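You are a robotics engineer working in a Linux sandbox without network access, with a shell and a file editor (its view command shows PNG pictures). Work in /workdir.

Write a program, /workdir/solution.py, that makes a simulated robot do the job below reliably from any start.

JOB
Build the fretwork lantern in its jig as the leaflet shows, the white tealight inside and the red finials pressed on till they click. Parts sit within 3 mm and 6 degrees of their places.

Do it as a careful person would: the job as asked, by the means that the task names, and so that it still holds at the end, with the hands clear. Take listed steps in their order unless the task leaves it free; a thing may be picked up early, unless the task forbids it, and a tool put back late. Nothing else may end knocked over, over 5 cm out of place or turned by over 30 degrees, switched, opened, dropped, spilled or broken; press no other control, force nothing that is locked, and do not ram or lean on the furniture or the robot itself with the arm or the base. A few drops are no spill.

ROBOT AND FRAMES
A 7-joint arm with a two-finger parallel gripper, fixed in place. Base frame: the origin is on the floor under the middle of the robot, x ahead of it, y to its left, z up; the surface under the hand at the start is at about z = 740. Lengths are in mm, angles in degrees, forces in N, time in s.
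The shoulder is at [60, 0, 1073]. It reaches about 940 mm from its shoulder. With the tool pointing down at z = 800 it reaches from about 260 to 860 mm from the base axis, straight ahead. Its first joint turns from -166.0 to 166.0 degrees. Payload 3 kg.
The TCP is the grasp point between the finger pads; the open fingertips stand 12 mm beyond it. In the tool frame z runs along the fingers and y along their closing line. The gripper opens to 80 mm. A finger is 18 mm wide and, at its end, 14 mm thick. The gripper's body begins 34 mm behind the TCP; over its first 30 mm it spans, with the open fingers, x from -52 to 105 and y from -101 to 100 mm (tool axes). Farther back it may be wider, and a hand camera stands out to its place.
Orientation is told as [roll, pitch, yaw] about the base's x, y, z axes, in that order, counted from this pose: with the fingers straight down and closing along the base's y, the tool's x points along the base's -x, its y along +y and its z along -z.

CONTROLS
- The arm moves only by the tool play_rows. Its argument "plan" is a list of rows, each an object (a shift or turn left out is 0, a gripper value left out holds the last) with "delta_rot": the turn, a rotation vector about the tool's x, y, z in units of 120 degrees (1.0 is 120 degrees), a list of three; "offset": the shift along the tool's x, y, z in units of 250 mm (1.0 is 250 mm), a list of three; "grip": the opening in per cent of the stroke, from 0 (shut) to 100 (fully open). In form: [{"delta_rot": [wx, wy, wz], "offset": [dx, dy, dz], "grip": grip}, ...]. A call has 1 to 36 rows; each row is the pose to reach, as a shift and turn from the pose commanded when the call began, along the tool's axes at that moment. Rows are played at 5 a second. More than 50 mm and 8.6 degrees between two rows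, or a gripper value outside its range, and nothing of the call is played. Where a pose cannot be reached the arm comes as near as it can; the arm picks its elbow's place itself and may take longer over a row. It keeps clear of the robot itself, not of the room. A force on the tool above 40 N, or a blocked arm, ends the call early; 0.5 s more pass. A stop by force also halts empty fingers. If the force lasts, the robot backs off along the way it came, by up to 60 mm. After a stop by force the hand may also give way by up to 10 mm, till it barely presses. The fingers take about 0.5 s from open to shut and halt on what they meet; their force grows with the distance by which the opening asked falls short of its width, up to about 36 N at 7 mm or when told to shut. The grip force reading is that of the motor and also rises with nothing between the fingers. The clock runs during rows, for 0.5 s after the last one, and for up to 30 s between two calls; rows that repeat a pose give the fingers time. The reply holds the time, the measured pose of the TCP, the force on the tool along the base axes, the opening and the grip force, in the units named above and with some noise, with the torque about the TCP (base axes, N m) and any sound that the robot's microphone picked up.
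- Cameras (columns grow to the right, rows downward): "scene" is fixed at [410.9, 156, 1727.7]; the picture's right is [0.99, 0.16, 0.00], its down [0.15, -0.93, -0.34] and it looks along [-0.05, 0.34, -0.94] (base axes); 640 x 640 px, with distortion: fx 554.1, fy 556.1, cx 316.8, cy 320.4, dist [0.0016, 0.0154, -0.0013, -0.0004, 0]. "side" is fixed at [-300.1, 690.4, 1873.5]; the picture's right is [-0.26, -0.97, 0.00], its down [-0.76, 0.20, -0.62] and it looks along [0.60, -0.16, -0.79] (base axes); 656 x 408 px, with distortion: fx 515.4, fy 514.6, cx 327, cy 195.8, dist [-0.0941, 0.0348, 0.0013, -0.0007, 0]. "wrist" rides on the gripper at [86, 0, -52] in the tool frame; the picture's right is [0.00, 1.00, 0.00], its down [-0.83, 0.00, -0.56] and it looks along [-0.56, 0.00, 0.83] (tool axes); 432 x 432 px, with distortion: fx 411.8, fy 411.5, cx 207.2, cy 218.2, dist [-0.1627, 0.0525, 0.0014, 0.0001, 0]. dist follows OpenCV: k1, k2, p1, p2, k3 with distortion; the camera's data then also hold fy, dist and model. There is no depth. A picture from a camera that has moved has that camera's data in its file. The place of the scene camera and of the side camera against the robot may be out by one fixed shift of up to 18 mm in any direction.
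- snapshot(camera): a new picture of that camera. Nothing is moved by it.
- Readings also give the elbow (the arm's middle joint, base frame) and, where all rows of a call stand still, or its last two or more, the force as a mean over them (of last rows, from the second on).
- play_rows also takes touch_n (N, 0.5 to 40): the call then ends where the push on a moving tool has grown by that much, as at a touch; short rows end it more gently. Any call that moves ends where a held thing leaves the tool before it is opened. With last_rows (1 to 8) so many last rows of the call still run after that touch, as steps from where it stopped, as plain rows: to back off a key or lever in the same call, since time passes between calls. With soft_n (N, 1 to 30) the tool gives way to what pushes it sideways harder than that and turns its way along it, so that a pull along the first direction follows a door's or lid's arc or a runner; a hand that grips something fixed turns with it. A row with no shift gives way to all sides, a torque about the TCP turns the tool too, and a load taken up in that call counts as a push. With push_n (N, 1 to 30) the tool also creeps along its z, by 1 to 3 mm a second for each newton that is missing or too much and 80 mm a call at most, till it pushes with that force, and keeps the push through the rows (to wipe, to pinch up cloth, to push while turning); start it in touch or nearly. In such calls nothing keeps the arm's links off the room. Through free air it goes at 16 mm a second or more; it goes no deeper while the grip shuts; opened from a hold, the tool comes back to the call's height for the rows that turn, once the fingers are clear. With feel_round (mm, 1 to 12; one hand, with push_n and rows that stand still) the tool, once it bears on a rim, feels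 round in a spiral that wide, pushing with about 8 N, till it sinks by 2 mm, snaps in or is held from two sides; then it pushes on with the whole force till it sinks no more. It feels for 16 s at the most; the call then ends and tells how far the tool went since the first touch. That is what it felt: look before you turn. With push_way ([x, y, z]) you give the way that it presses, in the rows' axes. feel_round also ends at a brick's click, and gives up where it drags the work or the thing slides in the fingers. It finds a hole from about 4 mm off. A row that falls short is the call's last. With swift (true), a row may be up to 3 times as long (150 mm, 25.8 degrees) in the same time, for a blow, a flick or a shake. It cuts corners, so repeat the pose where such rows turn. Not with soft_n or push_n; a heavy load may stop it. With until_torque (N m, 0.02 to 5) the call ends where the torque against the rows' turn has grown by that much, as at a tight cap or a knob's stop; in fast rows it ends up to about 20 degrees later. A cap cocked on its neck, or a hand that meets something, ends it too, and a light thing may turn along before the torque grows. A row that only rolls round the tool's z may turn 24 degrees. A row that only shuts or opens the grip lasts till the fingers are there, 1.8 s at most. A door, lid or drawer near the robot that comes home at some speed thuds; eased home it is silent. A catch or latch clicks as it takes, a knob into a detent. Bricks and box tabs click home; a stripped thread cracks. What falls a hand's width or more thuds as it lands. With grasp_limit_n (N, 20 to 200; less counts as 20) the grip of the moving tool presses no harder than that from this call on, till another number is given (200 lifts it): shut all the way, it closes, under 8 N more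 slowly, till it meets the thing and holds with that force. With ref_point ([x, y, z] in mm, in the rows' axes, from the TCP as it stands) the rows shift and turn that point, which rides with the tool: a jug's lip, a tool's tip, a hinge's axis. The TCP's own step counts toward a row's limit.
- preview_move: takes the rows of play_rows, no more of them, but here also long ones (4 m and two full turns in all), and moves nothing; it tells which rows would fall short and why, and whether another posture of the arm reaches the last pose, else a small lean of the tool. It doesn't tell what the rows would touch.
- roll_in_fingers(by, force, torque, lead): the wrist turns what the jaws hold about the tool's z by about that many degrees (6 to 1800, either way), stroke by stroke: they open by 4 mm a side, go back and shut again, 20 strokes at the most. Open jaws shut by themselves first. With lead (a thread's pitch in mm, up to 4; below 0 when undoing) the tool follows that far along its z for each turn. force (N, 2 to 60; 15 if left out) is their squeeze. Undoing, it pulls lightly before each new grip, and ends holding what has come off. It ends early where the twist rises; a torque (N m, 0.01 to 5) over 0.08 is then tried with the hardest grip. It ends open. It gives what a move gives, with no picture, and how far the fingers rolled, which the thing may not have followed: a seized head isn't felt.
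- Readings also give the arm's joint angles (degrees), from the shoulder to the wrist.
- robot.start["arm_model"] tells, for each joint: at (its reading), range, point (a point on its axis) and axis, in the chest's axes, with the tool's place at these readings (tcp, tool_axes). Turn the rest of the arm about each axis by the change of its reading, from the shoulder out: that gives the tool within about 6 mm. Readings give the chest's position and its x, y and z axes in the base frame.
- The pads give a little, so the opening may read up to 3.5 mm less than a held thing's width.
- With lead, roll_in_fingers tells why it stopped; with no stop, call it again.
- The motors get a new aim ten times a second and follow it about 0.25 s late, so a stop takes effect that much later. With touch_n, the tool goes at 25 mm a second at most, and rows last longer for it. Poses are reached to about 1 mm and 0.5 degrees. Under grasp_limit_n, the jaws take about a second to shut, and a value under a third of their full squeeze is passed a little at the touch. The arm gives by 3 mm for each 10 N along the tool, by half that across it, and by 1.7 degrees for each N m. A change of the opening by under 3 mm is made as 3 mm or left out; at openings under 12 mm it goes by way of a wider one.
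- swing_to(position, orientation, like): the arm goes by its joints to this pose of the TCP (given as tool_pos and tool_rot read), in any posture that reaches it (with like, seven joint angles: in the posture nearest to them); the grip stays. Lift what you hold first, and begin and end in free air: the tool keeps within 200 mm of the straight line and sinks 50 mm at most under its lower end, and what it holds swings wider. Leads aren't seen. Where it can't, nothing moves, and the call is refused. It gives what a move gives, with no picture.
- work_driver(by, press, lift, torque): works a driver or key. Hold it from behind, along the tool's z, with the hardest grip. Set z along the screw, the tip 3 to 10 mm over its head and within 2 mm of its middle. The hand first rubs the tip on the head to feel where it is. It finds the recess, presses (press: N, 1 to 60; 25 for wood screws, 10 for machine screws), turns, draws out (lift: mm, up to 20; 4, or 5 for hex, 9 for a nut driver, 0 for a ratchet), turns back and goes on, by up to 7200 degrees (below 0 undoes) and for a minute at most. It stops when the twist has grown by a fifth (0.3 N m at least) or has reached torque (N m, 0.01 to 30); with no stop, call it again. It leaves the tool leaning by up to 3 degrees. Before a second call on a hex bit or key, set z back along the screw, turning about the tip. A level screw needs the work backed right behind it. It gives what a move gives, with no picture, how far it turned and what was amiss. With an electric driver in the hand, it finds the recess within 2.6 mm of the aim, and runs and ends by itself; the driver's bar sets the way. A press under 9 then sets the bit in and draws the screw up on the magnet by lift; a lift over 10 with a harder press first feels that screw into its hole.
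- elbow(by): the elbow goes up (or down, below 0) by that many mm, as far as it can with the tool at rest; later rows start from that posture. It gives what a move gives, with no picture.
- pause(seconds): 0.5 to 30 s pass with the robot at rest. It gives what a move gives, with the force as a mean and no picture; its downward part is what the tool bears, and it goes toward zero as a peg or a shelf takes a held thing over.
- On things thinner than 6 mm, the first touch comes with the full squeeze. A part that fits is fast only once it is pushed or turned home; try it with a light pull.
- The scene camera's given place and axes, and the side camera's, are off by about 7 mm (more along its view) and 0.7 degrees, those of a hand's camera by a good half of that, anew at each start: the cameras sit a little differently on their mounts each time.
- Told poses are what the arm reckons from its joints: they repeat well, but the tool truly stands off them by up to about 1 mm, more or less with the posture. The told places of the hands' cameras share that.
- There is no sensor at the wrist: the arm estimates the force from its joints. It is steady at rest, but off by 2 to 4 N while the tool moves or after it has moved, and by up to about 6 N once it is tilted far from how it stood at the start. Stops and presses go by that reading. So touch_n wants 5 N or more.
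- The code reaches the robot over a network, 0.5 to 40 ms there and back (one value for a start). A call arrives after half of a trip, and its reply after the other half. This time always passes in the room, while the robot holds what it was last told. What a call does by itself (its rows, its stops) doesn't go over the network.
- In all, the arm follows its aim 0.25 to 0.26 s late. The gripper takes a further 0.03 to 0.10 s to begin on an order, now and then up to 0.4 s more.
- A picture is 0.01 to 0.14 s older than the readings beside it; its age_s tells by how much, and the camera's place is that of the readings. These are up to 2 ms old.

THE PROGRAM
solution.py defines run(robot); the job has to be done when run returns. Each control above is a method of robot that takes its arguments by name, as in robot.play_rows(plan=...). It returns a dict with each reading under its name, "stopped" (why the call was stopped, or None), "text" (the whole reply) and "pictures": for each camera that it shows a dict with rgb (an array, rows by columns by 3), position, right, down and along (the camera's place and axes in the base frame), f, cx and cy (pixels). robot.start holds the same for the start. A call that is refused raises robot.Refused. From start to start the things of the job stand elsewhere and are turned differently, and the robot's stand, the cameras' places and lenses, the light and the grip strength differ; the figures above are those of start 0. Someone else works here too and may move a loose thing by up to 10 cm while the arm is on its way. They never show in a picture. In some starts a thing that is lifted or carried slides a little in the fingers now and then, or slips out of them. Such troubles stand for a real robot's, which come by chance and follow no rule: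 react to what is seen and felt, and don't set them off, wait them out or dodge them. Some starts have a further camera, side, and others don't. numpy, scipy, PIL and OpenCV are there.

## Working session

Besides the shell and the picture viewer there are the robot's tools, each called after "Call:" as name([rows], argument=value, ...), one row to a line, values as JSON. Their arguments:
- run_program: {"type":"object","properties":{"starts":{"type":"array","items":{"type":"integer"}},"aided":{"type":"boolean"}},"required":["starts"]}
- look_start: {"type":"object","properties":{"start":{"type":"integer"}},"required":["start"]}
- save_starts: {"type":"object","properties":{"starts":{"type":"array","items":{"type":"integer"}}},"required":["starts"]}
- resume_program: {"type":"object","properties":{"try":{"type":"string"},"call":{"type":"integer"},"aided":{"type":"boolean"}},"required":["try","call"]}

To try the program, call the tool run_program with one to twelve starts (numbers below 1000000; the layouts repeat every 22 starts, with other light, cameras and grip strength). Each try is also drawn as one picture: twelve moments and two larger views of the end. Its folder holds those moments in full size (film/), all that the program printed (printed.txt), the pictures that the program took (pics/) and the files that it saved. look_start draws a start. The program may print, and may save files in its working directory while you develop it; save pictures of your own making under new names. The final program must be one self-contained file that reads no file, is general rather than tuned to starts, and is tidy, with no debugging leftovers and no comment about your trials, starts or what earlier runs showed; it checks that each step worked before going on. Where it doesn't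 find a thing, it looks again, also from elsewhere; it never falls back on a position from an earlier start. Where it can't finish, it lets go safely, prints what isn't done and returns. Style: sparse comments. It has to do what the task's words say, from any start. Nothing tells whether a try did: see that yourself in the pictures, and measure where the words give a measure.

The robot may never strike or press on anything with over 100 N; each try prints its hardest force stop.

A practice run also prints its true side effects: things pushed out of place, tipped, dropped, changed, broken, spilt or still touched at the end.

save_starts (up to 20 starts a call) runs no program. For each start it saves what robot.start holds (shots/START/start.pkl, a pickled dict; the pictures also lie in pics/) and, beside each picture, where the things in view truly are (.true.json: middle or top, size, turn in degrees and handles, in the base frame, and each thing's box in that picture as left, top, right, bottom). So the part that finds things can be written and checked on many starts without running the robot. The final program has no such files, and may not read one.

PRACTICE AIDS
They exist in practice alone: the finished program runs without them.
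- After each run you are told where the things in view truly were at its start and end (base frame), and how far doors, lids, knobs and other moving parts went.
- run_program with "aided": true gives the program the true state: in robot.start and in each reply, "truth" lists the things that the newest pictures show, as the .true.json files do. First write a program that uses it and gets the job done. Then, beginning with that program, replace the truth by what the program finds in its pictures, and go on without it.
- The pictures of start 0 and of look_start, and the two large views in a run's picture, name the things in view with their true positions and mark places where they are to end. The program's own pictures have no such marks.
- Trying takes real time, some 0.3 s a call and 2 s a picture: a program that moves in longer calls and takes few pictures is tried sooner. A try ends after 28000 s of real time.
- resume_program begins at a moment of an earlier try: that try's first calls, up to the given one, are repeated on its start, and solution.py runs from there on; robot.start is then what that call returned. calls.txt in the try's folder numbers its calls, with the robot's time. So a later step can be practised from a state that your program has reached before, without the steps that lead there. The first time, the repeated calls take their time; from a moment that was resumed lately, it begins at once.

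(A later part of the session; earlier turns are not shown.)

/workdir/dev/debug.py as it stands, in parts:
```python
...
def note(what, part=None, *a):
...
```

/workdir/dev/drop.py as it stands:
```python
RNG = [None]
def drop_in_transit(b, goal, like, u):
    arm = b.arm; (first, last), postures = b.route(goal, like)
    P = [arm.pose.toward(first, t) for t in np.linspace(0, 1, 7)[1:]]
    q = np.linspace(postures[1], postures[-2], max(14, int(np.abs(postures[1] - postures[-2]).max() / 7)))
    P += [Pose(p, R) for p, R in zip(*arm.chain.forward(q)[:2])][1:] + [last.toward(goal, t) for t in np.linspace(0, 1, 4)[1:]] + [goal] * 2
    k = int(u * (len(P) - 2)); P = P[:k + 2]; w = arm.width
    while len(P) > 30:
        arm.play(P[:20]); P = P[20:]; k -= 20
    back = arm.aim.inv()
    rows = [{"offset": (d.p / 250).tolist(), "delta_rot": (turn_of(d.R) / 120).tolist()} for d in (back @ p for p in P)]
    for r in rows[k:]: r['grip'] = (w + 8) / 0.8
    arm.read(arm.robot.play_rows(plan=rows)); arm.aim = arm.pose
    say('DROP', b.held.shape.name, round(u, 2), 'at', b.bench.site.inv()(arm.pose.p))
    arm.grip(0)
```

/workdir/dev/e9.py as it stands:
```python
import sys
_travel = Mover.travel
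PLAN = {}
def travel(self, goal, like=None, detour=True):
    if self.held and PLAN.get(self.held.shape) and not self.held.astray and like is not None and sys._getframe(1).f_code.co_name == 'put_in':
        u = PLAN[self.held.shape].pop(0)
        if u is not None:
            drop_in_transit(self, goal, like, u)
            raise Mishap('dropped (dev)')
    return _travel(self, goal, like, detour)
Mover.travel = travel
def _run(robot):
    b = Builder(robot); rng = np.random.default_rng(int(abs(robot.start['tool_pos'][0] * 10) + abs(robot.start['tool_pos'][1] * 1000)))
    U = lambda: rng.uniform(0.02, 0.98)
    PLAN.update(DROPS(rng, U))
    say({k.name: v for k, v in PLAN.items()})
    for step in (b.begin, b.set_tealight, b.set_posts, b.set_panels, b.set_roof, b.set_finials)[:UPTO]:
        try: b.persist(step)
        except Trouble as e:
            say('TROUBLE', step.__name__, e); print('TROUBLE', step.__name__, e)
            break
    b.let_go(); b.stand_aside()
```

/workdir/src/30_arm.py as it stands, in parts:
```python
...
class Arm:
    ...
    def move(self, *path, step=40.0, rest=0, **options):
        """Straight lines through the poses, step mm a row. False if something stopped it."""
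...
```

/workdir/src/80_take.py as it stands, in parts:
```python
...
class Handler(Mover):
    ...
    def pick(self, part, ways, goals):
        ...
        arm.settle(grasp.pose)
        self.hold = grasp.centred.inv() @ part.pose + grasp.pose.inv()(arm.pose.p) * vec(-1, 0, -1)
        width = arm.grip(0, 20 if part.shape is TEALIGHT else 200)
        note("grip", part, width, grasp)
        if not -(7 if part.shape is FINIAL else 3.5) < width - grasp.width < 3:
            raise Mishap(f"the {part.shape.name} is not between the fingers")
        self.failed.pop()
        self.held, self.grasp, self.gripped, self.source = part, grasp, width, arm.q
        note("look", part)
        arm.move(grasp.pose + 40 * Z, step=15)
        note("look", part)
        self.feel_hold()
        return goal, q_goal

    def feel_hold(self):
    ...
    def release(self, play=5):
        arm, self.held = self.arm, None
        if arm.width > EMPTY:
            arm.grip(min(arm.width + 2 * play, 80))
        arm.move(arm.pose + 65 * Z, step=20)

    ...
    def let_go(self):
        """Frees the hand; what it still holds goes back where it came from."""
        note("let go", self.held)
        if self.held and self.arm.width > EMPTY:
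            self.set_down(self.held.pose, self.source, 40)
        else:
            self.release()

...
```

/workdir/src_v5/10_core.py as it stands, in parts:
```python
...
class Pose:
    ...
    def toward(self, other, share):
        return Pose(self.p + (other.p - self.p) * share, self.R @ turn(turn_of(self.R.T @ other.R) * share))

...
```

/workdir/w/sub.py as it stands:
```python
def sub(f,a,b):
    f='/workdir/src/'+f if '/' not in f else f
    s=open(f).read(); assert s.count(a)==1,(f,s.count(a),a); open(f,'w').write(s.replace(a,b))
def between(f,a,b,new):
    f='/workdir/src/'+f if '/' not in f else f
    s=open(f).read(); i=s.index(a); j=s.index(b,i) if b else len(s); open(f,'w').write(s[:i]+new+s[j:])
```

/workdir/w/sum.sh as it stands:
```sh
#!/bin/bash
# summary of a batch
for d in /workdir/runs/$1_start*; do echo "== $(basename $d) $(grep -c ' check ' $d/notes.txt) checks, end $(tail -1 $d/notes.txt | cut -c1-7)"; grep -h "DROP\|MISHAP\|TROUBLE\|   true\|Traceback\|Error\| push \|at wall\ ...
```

```bash
cd /workdir && cat > w/durs.py <<'E'
import sys,re
t0=0; out=[]
for l in open(f'/workdir/runs/{sys.argv[1]}/calls.txt'):
    m=re.match(r'(\d+) ([\d.]+) s (\w+)',l)
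    if not m: continue
    n,t,k=int(m[1]),float(m[2]),m[3]
    if int(sys.argv[2])<=n<=int(sys.argv[3]): out.append((f'\n{n}:LOOK' if k=='snapshot' else ('w' if k=='swing_to' else '')+f'{t-t0:.1f}'))
    t0=t
print(' '.join(out))
E
python3 w/durs.py 026_start53 66 421
```

```text
1.3 1.2 0.8 w1.5 1.0 
71:LOOK 0.8 1.9 0.8 1.5 0.8 1.3 
78:LOOK w2.4 1.0 0.9 
82:LOOK 1.7 3.1 1.2 1.1 0.9 w2.6 0.9 1.6 1.7 1.2 1.3 1.6 w6.4 1.0 0.9 
98:LOOK 1.1 3.1 1.2 1.1 w4.5 0.9 0.8 1.9 0.8 0.7 0.7 0.8 1.5 1.0 1.1 1.1 1.4 
116:LOOK w1.7 1.0 0.9 
120:LOOK 1.0 3.2 0.7 0.8 0.7 0.7 1.2 1.1 w2.1 1.7 0.7 2.0 0.7 1.6 0.9 1.1 1.2 1.3 
139:LOOK w2.9 1.0 0.9 
143:LOOK 1.0 3.2 0.7 0.8 0.7 1.1 1.2 w4.7 0.9 0.7 2.0 1.5 0.9 1.2 1.1 1.4 
160:LOOK w3.1 1.0 0.9 
164:LOOK 1.0 3.2 0.7 1.2 1.1 w1.9 1.7 0.7 2.0 0.7 1.5 1.0 1.1 1.1 1.4 
180:LOOK w2.5 1.0 1.1 
184:LOOK 1.0 3.2 0.7 1.2 1.1 1.2 w2.4 0.9 0.7 2.0 0.7 0.8 1.5 4.1 1.2 0.9 1.3 
202:LOOK 0.9 w2.1 0.9 1.4 
207:LOOK 1.0 3.1 0.8 0.7 1.2 1.1 1.5 w1.4 0.9 0.8 1.9 0.7 0.8 0.7 1.6 4.1 1.1 1.0 1.3 
227:LOOK 0.9 w2.3 1.7 0.9 
232:LOOK 1.1 3.1 0.7 1.2 1.1 1.5 w2.2 1.7 0.8 1.9 0.7 1.6 4.1 1.2 1.3 1.4 
249:LOOK 0.8 w1.7 0.9 1.1 
254:LOOK 1.0 3.2 0.7 1.1 1.2 1.5 w2.2 1.0 0.7 2.0 0.7 0.7 1.6 4.1 1.2 1.1 1.3 
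272:LOOK w2.4 0.9 
275:LOOK w3.7 w1.8 1.7 1.1 
280:LOOK 1.3 6.1 0.7 0.8 0.7 1.2 1.1 1.6 w1.3 1.0 0.7 1.9 0.8 0.7 0.7 1.6 1.1 1.4 1.1 1.3 
301:LOOK w2.6 0.9 
304:LOOK w2.9 w2.3 1.2 1.1 
309:LOOK 1.6 3.1 1.2 1.1 1.2 6.0 0.9 
317:LOOK 0.8 2.0 1.7 1.1 1.4 1.1 w2.3 0.9 6.3 0.7 0.9 
329:LOOK w2.7 1.1 1.1 
333:LOOK 2.0 3.2 1.1 1.2 w2.0 1.0 1.5 1.8 1.1 1.3 w5.9 0.9 1.2 
347:LOOK 2.2 3.1 1.2 1.1 w5.9 1.0 
354:LOOK 0.8 1.9 0.8 0.7 0.8 0.7 1.7 1.2 1.3 1.2 0.8 w1.7 0.9 6.7 0.8 0.9 
371:LOOK w3.5 0.9 1.2 
375:LOOK 1.7 3.2 1.1 1.1 w3.5 1.0 0.7 1.5 1.8 0.9 1.4 w5.8 0.9 1.1 
390:LOOK 1.9 3.2 0.7 0.8 0.7 0.7 1.2 1.1 2.0 w2.3 w2.3 1.4 
403:LOOK 0.8 1.9 0.8 1.7 1.1 1.5 1.2 1.1 w2.5 1.4 6.8 0.7 0.9 
417:LOOK w3.9 0.9 1.2 
421:LOOK
```

```bash
cd /workdir && cat > solution.py <<'E'
def run(robot):
    s = robot.start
    print(s['stopped'], s['tool_pos'], s['tool_rot'], s['width'])
E
```

```text
(no output)
```

Call:
resume_program(try="026_start53", call=304)

```text
start 53: the program ran to its end; ended at 395 s after 0 calls; force stops 1, the hardest at 40 N; side effects: none; picture: runs/030_start53/film.png
truly, at the start (base frame, mm): white tealight middle [628.0, -410.0, 748.0], turned 151.0 degrees; lantern roof middle [636.0, -275.0, 755.0], turned -7.0 degrees; grooved post middle [581.0, 110.0, 815.0], turned -90.0 degrees; fretwork panel middle [581.0, 230.0, 794.0], turned -90.0 degrees; grooved post middle [637.0, 110.0, 815.0], turned 0.0 degrees; fretwork panel middle [637.0, 230.0, 794.0], turned -90.0 degrees; grooved post middle [693.0, 110.0, 815.0], turned 0.0 degrees; fretwork panel middle [693.0, 230.0, 794.0], turned -90.0 degrees; grooved post middle [749.0, 110.0, 815.0], turned -90.0 degrees; fretwork panel middle [749.0, 230.0, 794.0], turned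 -90.0 degrees; red finial middle [794.0, -320.0, 750.0], turned 107.0 degrees; red finial middle [790.0, -14.0, 750.0], turned -8.0 degrees; red finial middle [746.0, -197.0, 750.0], turned -164.0 degrees; red finial middle [685.0, -396.0, 750.0], turned -16.0 degrees; lantern base middle [665.0, -60.0, 751.0], turned -90.0 degrees
truly, at the end (base frame, mm): white tealight middle [665.0, -60.0, 763.0], turned -175.0 degrees; lantern roof middle [665.0, -60.0, 877.0], turned 0.0 degrees; grooved post middle [617.0, -12.0, 814.0], turned -90.0 degrees; fretwork panel middle [666.0, -12.0, 812.0], turned 180.0 degrees; grooved post middle [713.0, -12.0, 814.0], turned 180.0 degrees; fretwork panel middle [617.0, -60.0, 812.0], turned -90.0 degrees; grooved post middle [617.0, -108.0, 814.0], turned 1.0 degrees; fretwork panel middle [713.0, -60.0, 812.0], turned -90.0 degrees; grooved post middle [714.0, -108.0, 814.0], turned 90.0 degrees; fretwork panel middle [666.0, -108.0, 812.0], turned 180.0 degrees; red finial middle [794.0, -320.0, 750.0], turned 107.0 degrees; red finial middle [492.0, -139.0, 750.0], turned 0.0 degrees; red finial middle [746.0, -197.0, 750.0], turned -164.0 degrees; red finial middle [685.0, -396.0, 750.0], turned -16.0 degrees
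None [369.4, 379.6, 1059.8] [0.2, 0.0, 45.7] 56.2
```

Call:
resume_program(try="026_start53", call=75)

```text
start 53: the program ran to its end; ended at 94 s after 0 calls; force stops 0; side effects: ln base is still touched; ln light is still touched; picture: runs/031_start53/film.png
truly, at the start (base frame, mm): white tealight middle [628.0, -410.0, 748.0], turned 151.0 degrees; lantern roof middle [636.0, -275.0, 755.0], turned -7.0 degrees; grooved post middle [581.0, 110.0, 815.0], turned -90.0 degrees; fretwork panel middle [581.0, 230.0, 794.0], turned -90.0 degrees; grooved post middle [637.0, 110.0, 815.0], turned 0.0 degrees; fretwork panel middle [637.0, 230.0, 794.0], turned -90.0 degrees; grooved post middle [693.0, 110.0, 815.0], turned 0.0 degrees; fretwork panel middle [693.0, 230.0, 794.0], turned -90.0 degrees; grooved post middle [749.0, 110.0, 815.0], turned -90.0 degrees; fretwork panel middle [749.0, 230.0, 794.0], turned -90.0 degrees; red finial middle [794.0, -320.0, 750.0], turned 107.0 degrees; red finial middle [790.0, -14.0, 750.0], turned -8.0 degrees; red finial middle [746.0, -197.0, 750.0], turned -164.0 degrees; red finial middle [685.0, -396.0, 750.0], turned -16.0 degrees; lantern base middle [665.0, -60.0, 751.0], turned -90.0 degrees
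truly, at the end (base frame, mm): white tealight middle [665.0, -60.0, 765.0], turned -175.0 degrees; lantern roof middle [636.0, -275.0, 755.0], turned -7.0 degrees; grooved post middle [581.0, 110.0, 815.0], turned -90.0 degrees; fretwork panel middle [581.0, 230.0, 794.0], turned -90.0 degrees; grooved post middle [637.0, 110.0, 815.0], turned 0.0 degrees; fretwork panel middle [637.0, 230.0, 794.0], turned -90.0 degrees; grooved post middle [693.0, 110.0, 815.0], turned 0.0 degrees; fretwork panel middle [693.0, 230.0, 794.0], turned -90.0 degrees; grooved post middle [749.0, 110.0, 815.0], turned -90.0 degrees; fretwork panel middle [749.0, 230.0, 794.0], turned -90.0 degrees; red finial middle [794.0, -320.0, 750.0], turned 107.0 degrees; red finial middle [790.0, -14.0, 750.0], turned -8.0 degrees; red finial middle [746.0, -197.0, 750.0], turned -164.0 degrees; red finial middle [685.0, -396.0, 750.0], turned -16.0 degrees; lantern base middle [665.0, -60.0, 751.0], turned -90.0 degrees; leaflet middle [946.0, -95.0, 873.0], turned -92.0 degrees
None [665.1, -60.2, 774.1] [0.0, -0.1, -6.3] 36.9
```

```bash
cd /workdir/w && python3 - <<'E'
from sub import *
sub('80_take.py','''        note("look", part)
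        self.release()
        part.pose = goal
''','''        note("look", part)
        if self.grasp.drop:
            self.arm.move(self.arm.pose + 1.8 * Z)
        self.release()
        part.pose = goal
''')
sub('80_take.py','''        note("let go", self.held)
''','''        note("let go", self.held)
        if self.held:
            self.arm.move(self.arm.aim, rest=6)
''')
sub('/workdir/dev/drop.py',"    k = int(u * (len(P) - 2)); P = P[:k + 2]; w = arm.width\n","""    k = int(u * (len(P) - 2)); P = P[:k + 2]; w = arm.width
    Q, prev = [], arm.aim
    for p in P:
        d, a = prev.gap(p); n = int(max(d / 45, a / 8)) + 1
        Q += [prev.toward(p, (i + 1) / n) for i in range(n)]; prev = p
    P = Q; k = len(P) - 2
""")
E
cat > /workdir/dev/p4.py <<'E'
UPTO = 4
def DROPS(rng, U):
    V = lambda: rng.uniform(0.05, 0.45)
    return {POST: [None] * rng.integers(4) + [V()], PANEL: [None] * rng.integers(4) + [V()]}
E
cd /workdir; ./mk dev/drop.py dev/e9.py dev/p4.py; grep -h "MISHAP" runs/01[6-9]_*/notes.txt runs/02[0-7]_*/notes.txt | grep -v "dev)" | grep "slipped\|left the tool" | cut -c1-150 | sed 's/; the commanded pose is now the measured one//' | head -40
```

```text
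1783 solution.py
MISHAP the held thing left the tool
 543.1 #92 MISHAP  the post slipped in the fingers z 895.9 F [ 0.  -1.2 -0.2] 
 445.8 #81 MISHAP  the held thing left the tool z 899.8 F [-0.6  0.6  1.9] STOP
 161.2 #27 MISHAP  the held thing left the tool z 906.1 F [ 0.2 -3.5  0.9] STOP
 208.0 #48 MISHAP  the panel slipped in the fingers z 873.1 F [-2.7 -1.   0.7] STOP
 316.9 #62 MISHAP  stopped in row 4: the held thing left the tool z 981.5 F [ 0.3  0.1 -0.6] STOP
 218.6 #46 MISHAP  the post slipped in the fingers z 907.6 F [-1.3  0.1  0.4] 
 220.5 #47 MISHAP  stopped in row 2: the held thing left the tool z 896.7 F [-1.1  0.6  1.3] STOP
 635.4 #108 MISHAP  the post slipped in the fingers z 794.1 F [-0.2 -0.1  0.4] STOP
1192.4 #194 MISHAP  stopped in row 2: the held thing left the tool z 838.8 F [-1.2 -1.8  0.8] STOP
1606.5 #261 MISHAP  stopped in row 1: the held thing left the tool z 800.4 F [-1.9  2.9  0.6] STOP
1956.2 #316 MISHAP  the post slipped in the fingers z 793.6 F [-1.6 -0.9  0.1] STOP
2247.5 #361 MISHAP  stopped in row 1: the held thing left the tool z 799.9 F [-0.8 -1.1  1. ] STOP
 502.2 #97 MISHAP  stopped in row 3: the held thing left the tool z 899.7 F [ 0.7  1.4 -0.3] STOP
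 387.4 #80 MISHAP  the held thing left the tool z 924.2 F [ 0.5 -1.1 -0.8] STOP
 714.0 #128 MISHAP  stopped in row 3: the held thing left the tool z 938.3 F [-2.7  1.6 -0.2] STOP
 558.5 #100 MISHAP  the panel slipped in the fingers z 873.9 F [-0.1 -0.2  0.9] STOP
  88.6 #17 MISHAP  the held thing left the tool z 805.5 F [-0.2  4.   1.6] STOP
  94.3 #18 MISHAP  the tealight slipped out of the fingers z 758.4 F [ 1.5 -0.1  0. ] 
 100.9 #18 MISHAP  the tealight slipped in the fingers z 817.8 F [-0.5  1.4  2.8] 
 346.6 #73 MISHAP  the roof slipped in the fingers z 802.7 F [-0.6 -1.  -1.1] STOP
```

Call:
run_program(starts=[68,69,70,71,72,73,74,75,76,77,78,79], aided=true)

```text
start 68: the program ran to its end; ended at 538 s after 413 calls; force stops 0; side effects: none; picture: runs/032_start68/film.png
truly, at the start (base frame, mm): white tealight middle [711.0, -270.0, 748.0], turned 115.0 degrees; lantern roof middle [517.0, -303.0, 755.0], turned 109.0 degrees; grooved post middle [581.0, 60.0, 815.0], turned -90.0 degrees; fretwork panel middle [581.0, 180.0, 794.0], turned -90.0 degrees; grooved post middle [637.0, 60.0, 815.0], turned 0.0 degrees; fretwork panel middle [637.0, 180.0, 794.0], turned -90.0 degrees; grooved post middle [693.0, 60.0, 815.0], turned 0.0 degrees; fretwork panel middle [693.0, 180.0, 794.0], turned -90.0 degrees; grooved post middle [749.0, 60.0, 815.0], turned -90.0 degrees; fretwork panel middle [749.0, 180.0, 794.0], turned -90.0 degrees; red finial middle [558.0, -35.0, 750.0], turned -146.0 degrees; red finial middle [760.0, -366.0, 750.0], turned 37.0 degrees; red finial middle [569.0, -442.0, 750.0], turned 141.0 degrees; red finial middle [744.0, -429.0, 750.0], turned -165.0 degrees; lantern base middle [665.0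, -110.0, 751.0], turned -90.0 degrees
truly, at the end (base frame, mm): white tealight middle [664.0, -109.0, 763.0], turned 125.0 degrees; lantern roof middle [517.0, -303.0, 755.0], turned 109.0 degrees; grooved post middle [617.0, -61.0, 814.0], turned -90.0 degrees; fretwork panel middle [665.0, -61.0, 812.0], turned 179.0 degrees; grooved post middle [713.0, -61.0, 814.0], turned -180.0 degrees; fretwork panel middle [617.0, -110.0, 812.0], turned -90.0 degrees; grooved post middle [617.0, -158.0, 814.0], turned 0.0 degrees; fretwork panel middle [713.0, -110.0, 812.0], turned -90.0 degrees; grooved post middle [713.0, -157.0, 814.0], turned 90.0 degrees; fretwork panel middle [664.0, -157.0, 812.0], turned -180.0 degrees; red finial middle [491.0, -29.0, 750.0], turned -36.0 degrees; red finial middle [760.0, -366.0, 750.0], turned 37.0 degrees; red finial middle [569.0, -442.0, 750.0], turned 141.0 degrees; red finial middle [744.0, -429.0, 750.0], turned -165.0 degrees
clock 537.5 real 611 MB 267

start 69: the program ran to its end; ended at 587 s after 450 calls; force stops 0; side effects: none; picture: runs/032_start69/film.png
truly, at the start (base frame, mm): white tealight middle [867.0, -153.0, 748.0], turned -66.0 degrees; lantern roof middle [678.0, -156.0, 755.0], turned -176.0 degrees; grooved post middle [581.0, 260.0, 815.0], turned -90.0 degrees; fretwork panel middle [581.0, 380.0, 794.0], turned -90.0 degrees; grooved post middle [637.0, 260.0, 815.0], turned 0.0 degrees; fretwork panel middle [637.0, 380.0, 794.0], turned -90.0 degrees; grooved post middle [693.0, 260.0, 815.0], turned 0.0 degrees; fretwork panel middle [693.0, 380.0, 794.0], turned -90.0 degrees; grooved post middle [749.0, 260.0, 815.0], turned -90.0 degrees; fretwork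 panel middle [749.0, 380.0, 794.0], turned -90.0 degrees; red finial middle [787.0, -228.0, 750.0], turned 71.0 degrees; red finial middle [522.0, 11.0, 750.0], turned -43.0 degrees; red finial middle [837.0, -256.0, 750.0], turned -172.0 degrees; red finial middle [645.0, -11.0, 750.0], turned -148.0 degrees; lantern base middle [665.0, 90.0, 751.0], turned -90.0 degrees
truly, at the end (base frame, mm): white tealight middle [665.0, 90.0, 763.0], turned -48.0 degrees; lantern roof middle [678.0, -156.0, 755.0], turned -176.0 degrees; grooved post middle [617.0, 139.0, 814.0], turned -90.0 degrees; fretwork panel middle [665.0, 138.0, 812.0], turned 180.0 degrees; grooved post middle [713.0, 138.0, 814.0], turned 179.0 degrees; fretwork panel middle [618.0, 91.0, 812.0], turned -90.0 degrees; grooved post middle [617.0, 43.0, 814.0], turned -2.0 degrees; fretwork panel middle [713.0, 90.0, 812.0], turned -90.0 degrees; grooved post middle [713.0, 42.0, 814.0], turned 90.0 degrees; fretwork panel middle [665.0, 42.0, 812.0], turned 179.0 degrees; red finial middle [787.0, -228.0, 750.0], turned 71.0 degrees; red finial middle [522.0, 11.0, 750.0], turned -43.0 degrees; red finial middle [837.0, -256.0, 750.0], turned -172.0 degrees; red finial middle [523.0, -79.0, 750.0], turned 153.0 degrees
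clock 587.0 real 635 MB 259

start 70: the program ran to its end; ended at 518 s after 303 calls; force stops 0; side effects: none; picture: runs/032_start70/film.png
truly, at the start (base frame, mm): white tealight middle [769.0, 214.0, 748.0], turned -75.0 degrees; lantern roof middle [495.0, 238.0, 755.0], turned 104.0 degrees; grooved post middle [368.0, 524.0, 815.0], turned -45.0 degrees; fretwork panel middle [284.0, 609.0, 794.0], turned -45.0 degrees; grooved post middle [408.0, 564.0, 815.0], turned 45.0 degrees; fretwork panel middle [323.0, 648.0, 794.0], turned -45.0 degrees; grooved post middle [448.0, 603.0, 815.0], turned 45.0 degrees; fretwork panel middle [363.0, 688.0, 794.0], turned -45.0 degrees; grooved post middle [487.0, 643.0, 815.0], turned -45.0 degrees; fretwork panel middle [402.0, 728.0, 794.0], turned -45.0 degrees; red finial middle [671.0, 306.0, 750.0], turned -50.0 degrees; red finial middle [536.0, 619.0, 750.0], turned -150.0 degrees; red finial middle [713.0, 434.0, 750.0], turned -147.0 degrees; red finial middle [844.0, 280.0, 750.0], turned -110.0 degrees
truly, at the end (base frame, mm): white tealight middle [548.0, 464.0, 763.0], turned -49.0 degrees; lantern roof middle [495.0, 238.0, 755.0], turned 104.0 degrees; grooved post middle [549.0, 532.0, 814.0], turned -135.0 degrees; fretwork panel middle [284.0, 609.0, 794.0], turned -45.0 degrees; grooved post middle [548.0, 396.0, 814.0], turned 45.0 degrees; fretwork panel middle [323.0, 648.0, 794.0], turned -45.0 degrees; grooved post middle [616.0, 463.0, 814.0], turned 135.0 degrees; fretwork panel middle [363.0, 688.0, 794.0], turned -45.0 degrees; grooved post middle [512.0, 661.0, 772.0], turned 172.0 degrees; fretwork panel middle [402.0, 728.0, 794.0], turned -45.0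 degrees; red finial middle [671.0, 306.0, 750.0], turned -50.0 degrees; red finial middle [539.0, 617.0, 750.0], turned -42.0 degrees; red finial middle [713.0, 434.0, 750.0], turned -147.0 degrees; red finial middle [844.0, 280.0, 750.0], turned -110.0 degrees
TROUBLE set_posts a post is nowhere to be seen
clock 517.7 real 688 MB 297

start 71: the program ran to its end; ended at 1097 s after 738 calls; force stops 0; side effects: none; picture: runs/032_start71/film.png
truly, at the start (base frame, mm): white tealight middle [699.0, -334.0, 748.0], turned -98.0 degrees; lantern roof middle [512.0, 23.0, 755.0], turned 29.0 degrees; grooved post middle [631.0, 160.0, 815.0], turned -90.0 degrees; fretwork panel middle [631.0, 280.0, 794.0], turned -90.0 degrees; grooved post middle [687.0, 160.0, 815.0], turned 0.0 degrees; fretwork panel middle [687.0, 280.0, 794.0], turned -90.0 degrees; grooved post middle [743.0, 160.0, 815.0], turned 0.0 degrees; fretwork panel middle [743.0, 280.0, 794.0], turned -90.0 degrees; grooved post middle [799.0, 160.0, 815.0], turned -90.0 degrees; fretwork panel middle [799.0, 280.0, 794.0], turned -90.0 degrees; red finial middle [804.0, -240.0, 750.0], turned 24.0 degrees; red finial middle [822.0, 102.0, 750.0], turned 177.0 degrees; red finial middle [690.0, -111.0, 750.0], turned -10.0 degrees; red finial middle [889.0, -279.0, 750.0], turned -57.0 degrees; lantern base middle [715.0, -10.0, 751.0], turned -90.0 degrees
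truly, at the end (base frame, mm): white tealight middle [715.0, -10.0, 763.0], turned -59.0 degrees; lantern roof middle [512.0, 23.0, 755.0], turned 29.0 degrees; grooved post middle [668.0, 39.0, 814.0], turned -90.0 degrees; fretwork panel middle [629.0, 280.0, 794.0], turned -90.0 degrees; grooved post middle [763.0, 38.0, 814.0], turned 179.0 degrees; fretwork panel middle [659.0, 280.0, 802.0], turned -90.0 degrees; grooved post middle [666.0, -57.0, 814.0], turned -1.0 degrees; fretwork panel middle [763.0, -10.0, 812.0], turned -90.0 degrees; grooved post middle [763.0, -58.0, 814.0], turned 89.0 degrees; fretwork panel middle [714.0, -58.0, 812.0], turned -180.0 degrees; red finial middle [804.0, -240.0, 750.0], turned 24.0 degrees; red finial middle [575.0, -89.0, 750.0], turned -45.0 degrees; red finial middle [573.0, -212.0, 750.0], turned -121.0 degrees; red finial middle [504.0, -169.0, 750.0], turned 135.0 degrees
TROUBLE set_panels no panel can be taken
clock 1096.7 real 865 MB 366

start 72: the program ran to its end; ended at 552 s after 413 calls; force stops 0; side effects: none; picture: runs/032_start72/film.png
truly, at the start (base frame, mm): white tealight middle [888.0, -290.0, 748.0], turned -87.0 degrees; lantern roof middle [535.0, -259.0, 755.0], turned -57.0 degrees; grooved post middle [581.0, 210.0, 815.0], turned -90.0 degrees; fretwork panel middle [581.0, 330.0, 794.0], turned -90.0 degrees; grooved post middle [637.0, 210.0, 815.0], turned 0.0 degrees; fretwork panel middle [637.0, 330.0, 794.0], turned -90.0 degrees; grooved post middle [693.0, 210.0, 815.0], turned 0.0 degrees; fretwork panel middle [693.0, 330.0, 794.0], turned -90.0 degrees; grooved post middle [749.0, 210.0, 815.0], turned -90.0 degrees; fretwork panel middle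 [749.0, 330.0, 794.0], turned -90.0 degrees; red finial middle [763.0, -104.0, 750.0], turned -139.0 degrees; red finial middle [658.0, -95.0, 750.0], turned -161.0 degrees; red finial middle [721.0, -277.0, 750.0], turned 145.0 degrees; red finial middle [606.0, -75.0, 750.0], turned 91.0 degrees; lantern base middle [665.0, 40.0, 751.0], turned -90.0 degrees
truly, at the end (base frame, mm): white tealight middle [665.0, 40.0, 763.0], turned 109.0 degrees; lantern roof middle [535.0, -259.0, 755.0], turned -57.0 degrees; grooved post middle [617.0, 88.0, 814.0], turned -90.0 degrees; fretwork panel middle [665.0, 88.0, 812.0], turned 180.0 degrees; grooved post middle [713.0, 88.0, 814.0], turned 180.0 degrees; fretwork panel middle [617.0, 41.0, 812.0], turned -90.0 degrees; grooved post middle [617.0, -8.0, 814.0], turned 1.0 degrees; fretwork panel middle [713.0, 40.0, 812.0], turned 90.0 degrees; grooved post middle [713.0, -8.0, 814.0], turned 90.0 degrees; fretwork panel middle [665.0, -8.0, 812.0], turned 180.0 degrees; red finial middle [763.0, -104.0, 750.0], turned -139.0 degrees; red finial middle [658.0, -95.0, 750.0], turned -161.0 degrees; red finial middle [721.0, -277.0, 750.0], turned 145.0 degrees; red finial middle [606.0, -75.0, 750.0], turned 91.0 degrees
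clock 552.0 real 598 MB 256

start 73: the program ran to its end; ended at 539 s after 410 calls; force stops 0; side effects: none; picture: runs/032_start73/film.png
truly, at the start (base frame, mm): white tealight middle [702.0, -378.0, 748.0], turned 68.0 degrees; lantern roof middle [431.0, -162.0, 755.0], turned 3.0 degrees; grooved post middle [581.0, 110.0, 815.0], turned -90.0 degrees; fretwork panel middle [581.0, 230.0, 794.0], turned -90.0 degrees; grooved post middle [637.0, 110.0, 815.0], turned 0.0 degrees; fretwork panel middle [637.0, 230.0, 794.0], turned -90.0 degrees; grooved post middle [693.0, 110.0, 815.0], turned 0.0 degrees; fretwork panel middle [693.0, 230.0, 794.0], turned -90.0 degrees; grooved post middle [749.0, 110.0, 815.0], turned -90.0 degrees; fretwork panel middle [749.0, 230.0, 794.0], turned -90.0 degrees; red finial middle [655.0, -224.0, 750.0], turned 65.0 degrees; red finial middle [790.0, 53.0, 750.0], turned 34.0 degrees; red finial middle [540.0, -426.0, 750.0], turned 59.0 degrees; red finial middle [774.0, -141.0, 750.0], turned -11.0 degrees; long pine arm middle [675.0, -520.0, 751.0], turned 0.0 degrees; lantern base middle [665.0, -60.0, 751.0], turned -90.0 degrees
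truly, at the end (base frame, mm): white tealight middle [664.0, -60.0, 763.0], turned 94.0 degrees; lantern roof middle [431.0, -162.0, 755.0], turned 3.0 degrees; grooved post middle [616.0, -12.0, 814.0], turned -90.0 degrees; fretwork panel middle [664.0, -12.0, 812.0], turned 180.0 degrees; grooved post middle [712.0, -12.0, 814.0], turned -179.0 degrees; fretwork panel middle [616.0, -60.0, 812.0], turned -90.0 degrees; grooved post middle [617.0, -108.0, 814.0], turned 1.0 degrees; fretwork panel middle [712.0, -60.0, 812.0], turned -90.0 degrees; grooved post middle [713.0, -108.0, 814.0], turned 90.0 degrees; fretwork panel middle [664.0, -108.0, 812.0], turned 180.0 degrees; red finial middle [655.0, -224.0, 750.0], turned 65.0 degrees; red finial middle [790.0, 53.0, 750.0], turned 34.0 degrees; red finial middle [540.0, -426.0, 750.0], turned 59.0 degrees; red finial middle [527.0, -301.0, 750.0], turned 46.0 degrees
clock 538.5 real 603 MB 259

start 74: the program ran to its end; ended at 650 s after 459 calls; force stops 0; side effects: none; picture: runs/032_start74/film.png
truly, at the start (base frame, mm): white tealight middle [901.0, -232.0, 748.0], turned 4.0 degrees; lantern roof middle [621.0, -167.0, 755.0], turned -87.0 degrees; grooved post middle [581.0, 210.0, 815.0], turned -90.0 degrees; fretwork panel middle [581.0, 330.0, 794.0], turned -90.0 degrees; grooved post middle [637.0, 210.0, 815.0], turned 0.0 degrees; fretwork panel middle [637.0, 330.0, 794.0], turned -90.0 degrees; grooved post middle [693.0, 210.0, 815.0], turned 0.0 degrees; fretwork panel middle [693.0, 330.0, 794.0], turned -90.0 degrees; grooved post middle [749.0, 210.0, 815.0], turned -90.0 degrees; fretwork panel middle [749.0, 330.0, 794.0], turned -90.0 degrees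; red finial middle [752.0, -181.0, 750.0], turned -21.0 degrees; red finial middle [501.0, 48.0, 750.0], turned -92.0 degrees; red finial middle [752.0, -287.0, 750.0], turned 175.0 degrees; red finial middle [525.0, -24.0, 750.0], turned 127.0 degrees; long pine arm middle [675.0, -420.0, 751.0], turned 0.0 degrees
truly, at the end (base frame, mm): white tealight middle [664.0, 39.0, 763.0], turned -163.0 degrees; lantern roof middle [621.0, -167.0, 755.0], turned -87.0 degrees; grooved post middle [617.0, 88.0, 814.0], turned -90.0 degrees; fretwork panel middle [665.0, 88.0, 812.0], turned -180.0 degrees; grooved post middle [713.0, 88.0, 814.0], turned 179.0 degrees; fretwork panel middle [617.0, 39.0, 812.0], turned -90.0 degrees; grooved post middle [617.0, -8.0, 814.0], turned 0.0 degrees; fretwork panel middle [713.0, 40.0, 812.0], turned -90.0 degrees; grooved post middle [713.0, -9.0, 814.0], turned 89.0 degrees; fretwork panel middle [665.0, -8.0, 812.0], turned -179.0 degrees; red finial middle [752.0, -181.0, 750.0], turned -21.0 degrees; red finial middle [501.0, 48.0, 750.0], turned -92.0 degrees; red finial middle [752.0, -287.0, 750.0], turned 175.0 degrees; red finial middle [525.0, -24.0, 750.0], turned 127.0 degrees
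clock 650.1 real 716 MB 277

start 75: the program ran to its end; ended at 622 s after 470 calls; force stops 0; side effects: none; picture: runs/032_start75/film.png
truly, at the start (base frame, mm): white tealight middle [628.0, -410.0, 748.0], turned 151.0 degrees; lantern roof middle [636.0, -275.0, 755.0], turned -7.0 degrees; grooved post middle [581.0, 110.0, 815.0], turned -90.0 degrees; fretwork panel middle [581.0, 230.0, 794.0], turned -90.0 degrees; grooved post middle [637.0, 110.0, 815.0], turned 0.0 degrees; fretwork panel middle [637.0, 230.0, 794.0], turned -90.0 degrees; grooved post middle [693.0, 110.0, 815.0], turned 0.0 degrees; fretwork panel middle [693.0, 230.0, 794.0], turned -90.0 degrees; grooved post middle [749.0, 110.0, 815.0], turned -90.0 degrees; fretwork panel middle [749.0, 230.0, 794.0], turned -90.0 degrees; red finial middle [794.0, -320.0, 750.0], turned 107.0 degrees; red finial middle [790.0, -14.0, 750.0], turned -8.0 degrees; red finial middle [746.0, -197.0, 750.0], turned -164.0 degrees; red finial middle [685.0, -396.0, 750.0], turned -16.0 degrees
truly, at the end (base frame, mm): white tealight middle [664.0, -60.0, 763.0], turned -173.0 degrees; lantern roof middle [636.0, -275.0, 755.0], turned -7.0 degrees; grooved post middle [616.0, -12.0, 814.0], turned -90.0 degrees; fretwork panel middle [665.0, -12.0, 812.0], turned 180.0 degrees; grooved post middle [712.0, -11.0, 814.0], turned -179.0 degrees; fretwork panel middle [617.0, -60.0, 812.0], turned -90.0 degrees; grooved post middle [617.0, -108.0, 814.0], turned 0.0 degrees; fretwork panel middle [712.0, -59.0, 812.0], turned -90.0 degrees; grooved post middle [713.0, -107.0, 814.0], turned 91.0 degrees; fretwork panel middle [665.0, -107.0, 812.0], turned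 -179.0 degrees; red finial middle [794.0, -320.0, 750.0], turned 107.0 degrees; red finial middle [492.0, -140.0, 750.0], turned 0.0 degrees; red finial middle [746.0, -197.0, 750.0], turned -164.0 degrees; red finial middle [685.0, -396.0, 750.0], turned -16.0 degrees
clock 621.9 real 649 MB 265

start 76: the program ran to its end; ended at 528 s after 392 calls; force stops 0; side effects: none; picture: runs/032_start76/film.png
truly, at the start (base frame, mm): white tealight middle [782.0, -217.0, 748.0], turned 121.0 degrees; lantern roof middle [439.0, -166.0, 755.0], turned 178.0 degrees; grooved post middle [581.0, 110.0, 815.0], turned -90.0 degrees; fretwork panel middle [581.0, 230.0, 794.0], turned -90.0 degrees; grooved post middle [637.0, 110.0, 815.0], turned 0.0 degrees; fretwork panel middle [637.0, 230.0, 794.0], turned -90.0 degrees; grooved post middle [693.0, 110.0, 815.0], turned 0.0 degrees; fretwork panel middle [693.0, 230.0, 794.0], turned -90.0 degrees; grooved post middle [749.0, 110.0, 815.0], turned -90.0 degrees; fretwork panel middle [749.0, 230.0, 794.0], turned -90.0 degrees; red finial middle [604.0, -175.0, 750.0], turned 29.0 degrees; red finial middle [764.0, 45.0, 750.0], turned 178.0 degrees; red finial middle [563.0, -375.0, 750.0], turned 77.0 degrees; red finial middle [551.0, -211.0, 750.0], turned 137.0 degrees; lantern base middle [665.0, -60.0, 751.0], turned -90.0 degrees
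truly, at the end (base frame, mm): white tealight middle [664.0, -60.0, 763.0], turned 130.0 degrees; lantern roof middle [439.0, -166.0, 755.0], turned 178.0 degrees; grooved post middle [617.0, -12.0, 814.0], turned -90.0 degrees; fretwork panel middle [665.0, -12.0, 812.0], turned -180.0 degrees; grooved post middle [713.0, -12.0, 814.0], turned -180.0 degrees; fretwork panel middle [617.0, -60.0, 812.0], turned -90.0 degrees; grooved post middle [617.0, -108.0, 814.0], turned 0.0 degrees; fretwork panel middle [713.0, -60.0, 812.0], turned -90.0 degrees; grooved post middle [713.0, -108.0, 814.0], turned 90.0 degrees; fretwork panel middle [665.0, -108.0, 812.0], turned 180.0 degrees; red finial middle [604.0, -175.0, 750.0], turned 29.0 degrees; red finial middle [764.0, 45.0, 750.0], turned 178.0 degrees; red finial middle [563.0, -375.0, 750.0], turned 77.0 degrees; red finial middle [551.0, -211.0, 750.0], turned 137.0 degrees
clock 528.4 real 596 MB 250

start 77: the program ran to its end; ended at 525 s after 402 calls; force stops 0; side effects: none; picture: runs/032_start77/film.png
truly, at the start (base frame, mm): white tealight middle [786.0, -40.0, 748.0], turned 177.0 degrees; lantern roof middle [535.0, -36.0, 755.0], turned 123.0 degrees; grooved post middle [581.0, 310.0, 815.0], turned -90.0 degrees; fretwork panel middle [581.0, 430.0, 794.0], turned -90.0 degrees; grooved post middle [637.0, 310.0, 815.0], turned 0.0 degrees; fretwork panel middle [637.0, 430.0, 794.0], turned -90.0 degrees; grooved post middle [693.0, 310.0, 815.0], turned 0.0 degrees; fretwork panel middle [693.0, 430.0, 794.0], turned -90.0 degrees; grooved post middle [749.0, 310.0, 815.0], turned -90.0 degrees; fretwork panel middle [749.0, 430.0, 794.0], turned -90.0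 degrees; red finial middle [539.0, 235.0, 750.0], turned 150.0 degrees; red finial middle [698.0, -131.0, 750.0], turned 62.0 degrees; red finial middle [838.0, -239.0, 750.0], turned -148.0 degrees; red finial middle [714.0, -61.0, 750.0], turned -40.0 degrees; lantern base middle [665.0, 140.0, 751.0], turned -90.0 degrees
truly, at the end (base frame, mm): white tealight middle [665.0, 140.0, 763.0], turned -162.0 degrees; lantern roof middle [535.0, -36.0, 755.0], turned 123.0 degrees; grooved post middle [617.0, 188.0, 814.0], turned -90.0 degrees; fretwork panel middle [665.0, 188.0, 812.0], turned 180.0 degrees; grooved post middle [713.0, 188.0, 814.0], turned 179.0 degrees; fretwork panel middle [617.0, 140.0, 812.0], turned 90.0 degrees; grooved post middle [617.0, 92.0, 814.0], turned -1.0 degrees; fretwork panel middle [713.0, 140.0, 812.0], turned -90.0 degrees; grooved post middle [712.0, 92.0, 814.0], turned 89.0 degrees; fretwork panel middle [664.0, 92.0, 812.0], turned 0.0 degrees; red finial middle [539.0, 235.0, 750.0], turned 150.0 degrees; red finial middle [698.0, -131.0, 750.0], turned 62.0 degrees; red finial middle [838.0, -239.0, 750.0], turned -148.0 degrees; red finial middle [714.0, -61.0, 750.0], turned -40.0 degrees
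clock 524.9 real 599 MB 260

start 78: the program ran to its end; ended at 926 s after 516 calls; force stops 0; side effects: none; picture: runs/032_start78/film.png
truly, at the start (base frame, mm): white tealight middle [636.0, -343.0, 748.0], turned 43.0 degrees; lantern roof middle [489.0, -129.0, 755.0], turned 29.0 degrees; grooved post middle [581.0, 160.0, 815.0], turned -90.0 degrees; fretwork panel middle [581.0, 280.0, 794.0], turned -90.0 degrees; grooved post middle [637.0, 160.0, 815.0], turned 0.0 degrees; fretwork panel middle [637.0, 280.0, 794.0], turned -90.0 degrees; grooved post middle [693.0, 160.0, 815.0], turned 0.0 degrees; fretwork panel middle [693.0, 280.0, 794.0], turned -90.0 degrees; grooved post middle [749.0, 160.0, 815.0], turned -90.0 degrees; fretwork panel middle [749.0, 280.0, 794.0], turned -90.0 degrees; red finial middle [542.0, 31.0, 750.0], turned -147.0 degrees; red finial middle [753.0, -123.0, 750.0], turned 35.0 degrees; red finial middle [761.0, -239.0, 750.0], turned 140.0 degrees; red finial middle [897.0, -275.0, 750.0], turned -90.0 degrees; lantern base middle [665.0, -10.0, 751.0], turned -90.0 degrees
truly, at the end (base frame, mm): white tealight middle [665.0, -11.0, 763.0], turned 71.0 degrees; lantern roof middle [489.0, -129.0, 755.0], turned 29.0 degrees; grooved post middle [713.0, 38.0, 814.0], turned 180.0 degrees; fretwork panel middle [581.0, 280.0, 794.0], turned -90.0 degrees; grooved post middle [618.0, -59.0, 814.0], turned 0.0 degrees; fretwork panel middle [637.0, 280.0, 794.0], turned -90.0 degrees; grooved post middle [714.0, -58.0, 814.0], turned 90.0 degrees; fretwork panel middle [693.0, 280.0, 794.0], turned -90.0 degrees; grooved post middle [654.0, 119.0, 750.0], turned -82.0 degrees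; fretwork panel middle [749.0, 280.0, 794.0], turned -90.0 degrees; red finial middle [542.0, 31.0, 750.0], turned -147.0 degrees; red finial middle [753.0, -123.0, 750.0], turned 35.0 degrees; red finial middle [761.0, -239.0, 750.0], turned 140.0 degrees; red finial middle [525.0, -249.0, 749.0], turned -28.0 degrees
TROUBLE set_posts no post can be taken
clock 925.8 real 902 MB 346

start 79: the program ran to its end; ended at 596 s after 445 calls; force stops 0; side effects: none; picture: runs/032_start79/film.png
truly, at the start (base frame, mm): white tealight middle [752.0, -154.0, 748.0], turned 0.0 degrees; lantern roof middle [598.0, -181.0, 755.0], turned 126.0 degrees; grooved post middle [581.0, 210.0, 815.0], turned -90.0 degrees; fretwork panel middle [581.0, 330.0, 794.0], turned -90.0 degrees; grooved post middle [637.0, 210.0, 815.0], turned 0.0 degrees; fretwork panel middle [637.0, 330.0, 794.0], turned -90.0 degrees; grooved post middle [693.0, 210.0, 815.0], turned 0.0 degrees; fretwork panel middle [693.0, 330.0, 794.0], turned -90.0 degrees; grooved post middle [749.0, 210.0, 815.0], turned -90.0 degrees; fretwork panel middle [749.0, 330.0, 794.0], turned -90.0 degrees; red finial middle [564.0, -52.0, 750.0], turned 136.0 degrees; red finial middle [724.0, -229.0, 750.0], turned 15.0 degrees; red finial middle [885.0, -173.0, 750.0], turned 146.0 degrees; red finial middle [786.0, -231.0, 750.0], turned -173.0 degrees; lantern base middle [665.0, 40.0, 751.0], turned -90.0 degrees
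truly, at the end (base frame, mm): white tealight middle [665.0, 40.0, 763.0], turned 17.0 degrees; lantern roof middle [598.0, -181.0, 755.0], turned 126.0 degrees; grooved post middle [617.0, 88.0, 814.0], turned -90.0 degrees; fretwork panel middle [665.0, 88.0, 812.0], turned 180.0 degrees; grooved post middle [713.0, 88.0, 814.0], turned 180.0 degrees; fretwork panel middle [617.0, 40.0, 812.0], turned -90.0 degrees; grooved post middle [617.0, -8.0, 814.0], turned 0.0 degrees; fretwork panel middle [713.0, 40.0, 812.0], turned 90.0 degrees; grooved post middle [713.0, -8.0, 814.0], turned 90.0 degrees; fretwork panel middle [664.0, -8.0, 812.0], turned -180.0 degrees; red finial middle [564.0, -52.0, 750.0], turned 136.0 degrees; red finial middle [724.0, -229.0, 750.0], turned 15.0 degrees; red finial middle [885.0, -173.0, 750.0], turned 146.0 degrees; red finial middle [786.0, -231.0, 750.0], turned -173.0 degrees
clock 596.5 real 629 MB 261
```

```bash
cd /workdir && w/sum.sh 032 420; for s in 70 71 78; do grep -h "looked for\|FOUND\|tracked" runs/032_start$s/notes.txt | sed 's/ z [0-9.]* F .*//' | cut -c1-150 | head -12; echo; done
```

```text
== 032_start68 9 checks, end  531.8 
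DROP post 0.15 at [-83.93 169.79 156.28]| true grooved post [-84. 171. 75.] 0 -90|DROP panel 0.18 at [-83.15 290.32 251.81]| true fretwork panel [-84. 321. 66.] 53 -90|

== 032_start69 9 checks, end  581.0 
DROP post 0.31 at [ -7.61 144.74 157.16]| true grooved post [-6. 77. 29.] 70 0|DROP panel 0.09 at [ 82.85 289.77 225.96]| true fretwork panel [ 84. 287. 62.] 15 -90|

== 032_start70 4 checks, end  497.5 
DROP post 0.28 at [ 84.01 127.28 159.31]| true grooved post [114. 166. 32.] 90 127| true grooved post [114. 166. 32.] 90 127| true grooved post [114. 166. 32.] 90 127|TROUBLE set_posts a post is nowhere to be seen|

== 032_start71 7 checks, end 1083.2 
DROP post 0.45 at [ 10.63 80. 161.11]| true grooved post [ 91. 110. 10.] 90 89|DROP panel 0.27 at [-23.83 266.87 254.91]| true fretwork panel [-68. 289. 69.] 26 -90| 583.6 #100 MISHAP the panel is not between the fingers| true fretwork panel [-63. 290. 68.] 31 -90| true fretwork panel [-63. 290. 68.] 31 -90| 666.0 #117 MISHAP no panel can be taken| true fretwork panel [-63. 290. 68.] 31 -90| 710.2 #126 MISHAP no pane

== 032_start72 9 checks, end  546.1 
DROP post 0.07 at [-84.46 168.82 155.91]| true grooved post [-83. 170. 75.] 0 -90|DROP panel 0.39 at [ 48.52 200.9 273.07]| true fretwork panel [ 45. 178. 64.] 90 -18|

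== 032_start73 9 checks, end  532.5 
DROP post 0.28 at [-78.09 151.85 158.48]| true grooved post [-84. 171. 75.] 0 -90|DROP panel 0.1 at [-28.29 290.06 226.66]| true fretwork panel [-28. 221. 66.] 92 90|

== 032_start74 9 checks, end  644.3 
 147.4 #30 MISHAP the post slipped in the fingers| true grooved post [ 27. 170. 74.] 0 0|DROP post 0.15 at [ 27.49 169.36 156.09]| true grooved post [ 28. 170. 74.] 0 0| 341.1 #60 MISHAP the post slipped in the fingers| true grooved post [-28. 170. 74.] 0 0|DROP panel 0.13 at [ 82.84 289.51 227.69]| true fretwork panel [ 84. 290. 53.] 0 -90|

== 032_start75 9 checks, end  615.9 
DROP post 0.21 at [ 84.28 149.12 155.81]| true grooved post [134. 176. 32.] 93 -89|DROP panel 0.27 at [ 34.3 267.89 272.56]| true fretwork panel [ 28. 263. 68.] 46 -90|

== 032_start76 9 checks, end  522.4 
DROP post 0.25 at [ 25.24 150.62 157.14]| true grooved post [ 28. 170. 74.] 0 0|DROP panel 0.2 at [ 82.78 289.18 275.04]| true fretwork panel [ 86. 291. 53.] 3 -90|

== 032_start77 9 checks, end  519.1 
DROP post 0.27 at [ 26.8 152.01 158.07]| true grooved post [ 28. 170. 76.] 0 -2|DROP panel 0.22 at [-29.23 289. 273.96]| true fretwork panel [-28. 263. 64.] 64 -90|

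== 032_start78 4 checks, end  908.0 
DROP post 0.27 at [ 83.02 127.64 158.14]| true grooved post [-10. 130. 11.] 90 -82| true grooved post [-10. 130. 11.] 90 -82| 359.7 #62 MISHAP no post can be taken| true grooved post [-10. 130. 11.] 90 -82| 430.6 #71 MISHAP no post can be taken| true grooved post [-10. 130. 11.] 90 -82| 484.2 #80 MISHAP no post can be taken| true grooved post [-10. 130. 11.] 90 -82| 536.2 #89 MISHAP no post can be taken| true grooved

== 032_start79 9 checks, end  590.5 
DROP post 0.31 at [ 82.39 111.41 157.95]| true grooved post [ 83. 128. 69.] 0 -57|DROP panel 0.42 at [ 52.08 176.51 274.19]| true fretwork panel [ 46. 117. 61.] 98 90| 472.9 #87 REFUSED [ 13.8 -10.4 0.2 152.3 52.7 42.6 62.5] [ 10.32 31.77 6.05 99.97 68.7 55|

 140.1 #29 tracked  [81.33 80.3  73.99] [0.51 0.52 0.49 0.53 0.51 0.51 0.5  0.43 0.55]
 140.1 #29 looked for  post 0.5497382198952879 [116.93 165.36  22.89] [ 0.5   0.69 -0.53]
 169.0 #33 tracked  [108.81 108.31 107.57] [0.39 0.33 0.36 0.37 0.42 0.43 0.35 0.39 0.37 0.33]
 169.0 #33 looked for  post 0.42618384401114207 [118.1  168.02   7.67] [ 0.44  0.67 -0.6 ]
 203.2 #37 tracked  [170.43 168.74 165.04] [0.33 0.31 0.38 0.37 0.33 0.36 0.33 0.36 0.34 0.36]
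 203.2 #37 looked for  post 0.38267148014440433 [114.29 159.73  15.07] [ 0.52  0.79 -0.32]
 357.7 #61 tracked  [41.89 41.6  40.9 ] [0.41 0.43 0.52 0.48 0.42 0.49 0.46 0.44 0.35]
 357.7 #61 looked for  post 0.515625 [137.08 183.    -1.46] [ 0.57  0.55 -0.62]
 384.8 #65 tracked  [51.21 50.94 50.47] [0.29 0.33 0.32 0.31 0.31 0.34 0.29 0.27 0.32 0.32]
 384.8 #65 looked for  post 0.34036144578313254 [121.3  190.66   6.19] [ 0.25  0.67 -0.7 ]
 415.1 #69 tracked  [80.45 75.82 74.46] [0.28 0.27 0.24 0.27 0.3  0.24 0.26 0.26 0.32 0.29]
 415.1 #69 looked for  post 0.32345013477088946 [137.01 192.74   5.67] [ 0.55  0.72 -0.41]

 257.4 #44 tracked  [111.72 111.47 108.88] [0.96 0.97 0.98 0.97 0.98 0.95 0.96 0.97 0.98]
 257.4 #44 looked for  post 0.9829931972789115 [ 88.94 110.09  10.47] [1.   0.02 0.  ]
 283.5 #48 tracked  [223.98 223.61 222.47] [0.97 0.57 0.92 0.98 0.98 0.92 0.97 0.97 0.93 0.98]
 283.5 #48 looked for  post 0.9804597701149426 [ 88.85 110.08   9.95] [1.   0.02 0.  ]
   FOUND err [2.1  0.09 0.2 ] tilt 90 89.9
 538.3 #95 tracked  [25.74 25.65 23.77] [0.9  0.91 0.59]
 538.3 #95 looked for  panel 0.9051987767584098 [-67.42 289.45  69.75] [ 0.45  0.   -0.89]
 561.2 #99 tracked  [59.44 56.24 49.76] [0.9  0.89 0.94 0.9 ]
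 561.2 #99 looked for  panel 0.9360902255639098 [-67.34 289.44  69.75] [-0.45 -0.    0.89]
   FOUND err [-0.64 -0.21 -0.59] tilt 26 153.4
 603.9 #105 tracked  [31.84 31.15 30.83] [0.64 0.98 0.97]
 603.9 #105 looked for  panel 0.9823943661971831 [-62.8  290.11  68.75] [-0.51 -0.    0.86]

 174.9 #32 tracked  [147.69 144.95 144.12] [0.94 0.91 0.6  0.95 0.9  0.59 0.95 0.9  0.6 ]
 174.9 #32 looked for  post 0.9487179487179487 [ -8.87 128.95  10.07] [-0.99 -0.13  0.  ]
 203.5 #36 tracked  [283.2  281.06 280.84] [0.9  0.54 0.9  0.91 0.57 0.9  0.91 0.57 0.91 0.9 ]
 203.5 #36 looked for  post 0.9066959385290889 [ -8.79 128.97  10.31] [-0.99 -0.13  0.  ]
   FOUND err [-1.58  0.64  0.33] tilt 90 90.0
 328.1 #58 tracked  [157.36 157.13 156.63] [0.9  0.85 0.88 0.91 0.65 0.88 0.86 0.66 0.89]
 328.1 #58 looked for  post 0.9121212121212121 [ -8.98 128.85  10.19] [-0.99 -0.13  0.  ]
 359.7 #62 tracked  [296.45 296.25 295.48] [0.89 0.55 0.58 0.89 0.54 0.89 0.89 0.55 0.8  0.89]
 359.7 #62 looked for  post 0.8945686900958466 [ -8.79 128.94  10.06] [-0.99 -0.14  0.  ]
   FOUND err [-1.59  0.67  0.58] tilt 90 89.9
 404.1 #67 tracked  [157.64 157.3  156.48] [0.92 0.65 0.9  0.92 0.65 0.95 0.95 0.65 0.64]
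 404.1 #67 looked for  post 0.950920245398773 [ -8.81 128.96   9.78] [-0.99 -0.14  0.  ]
```

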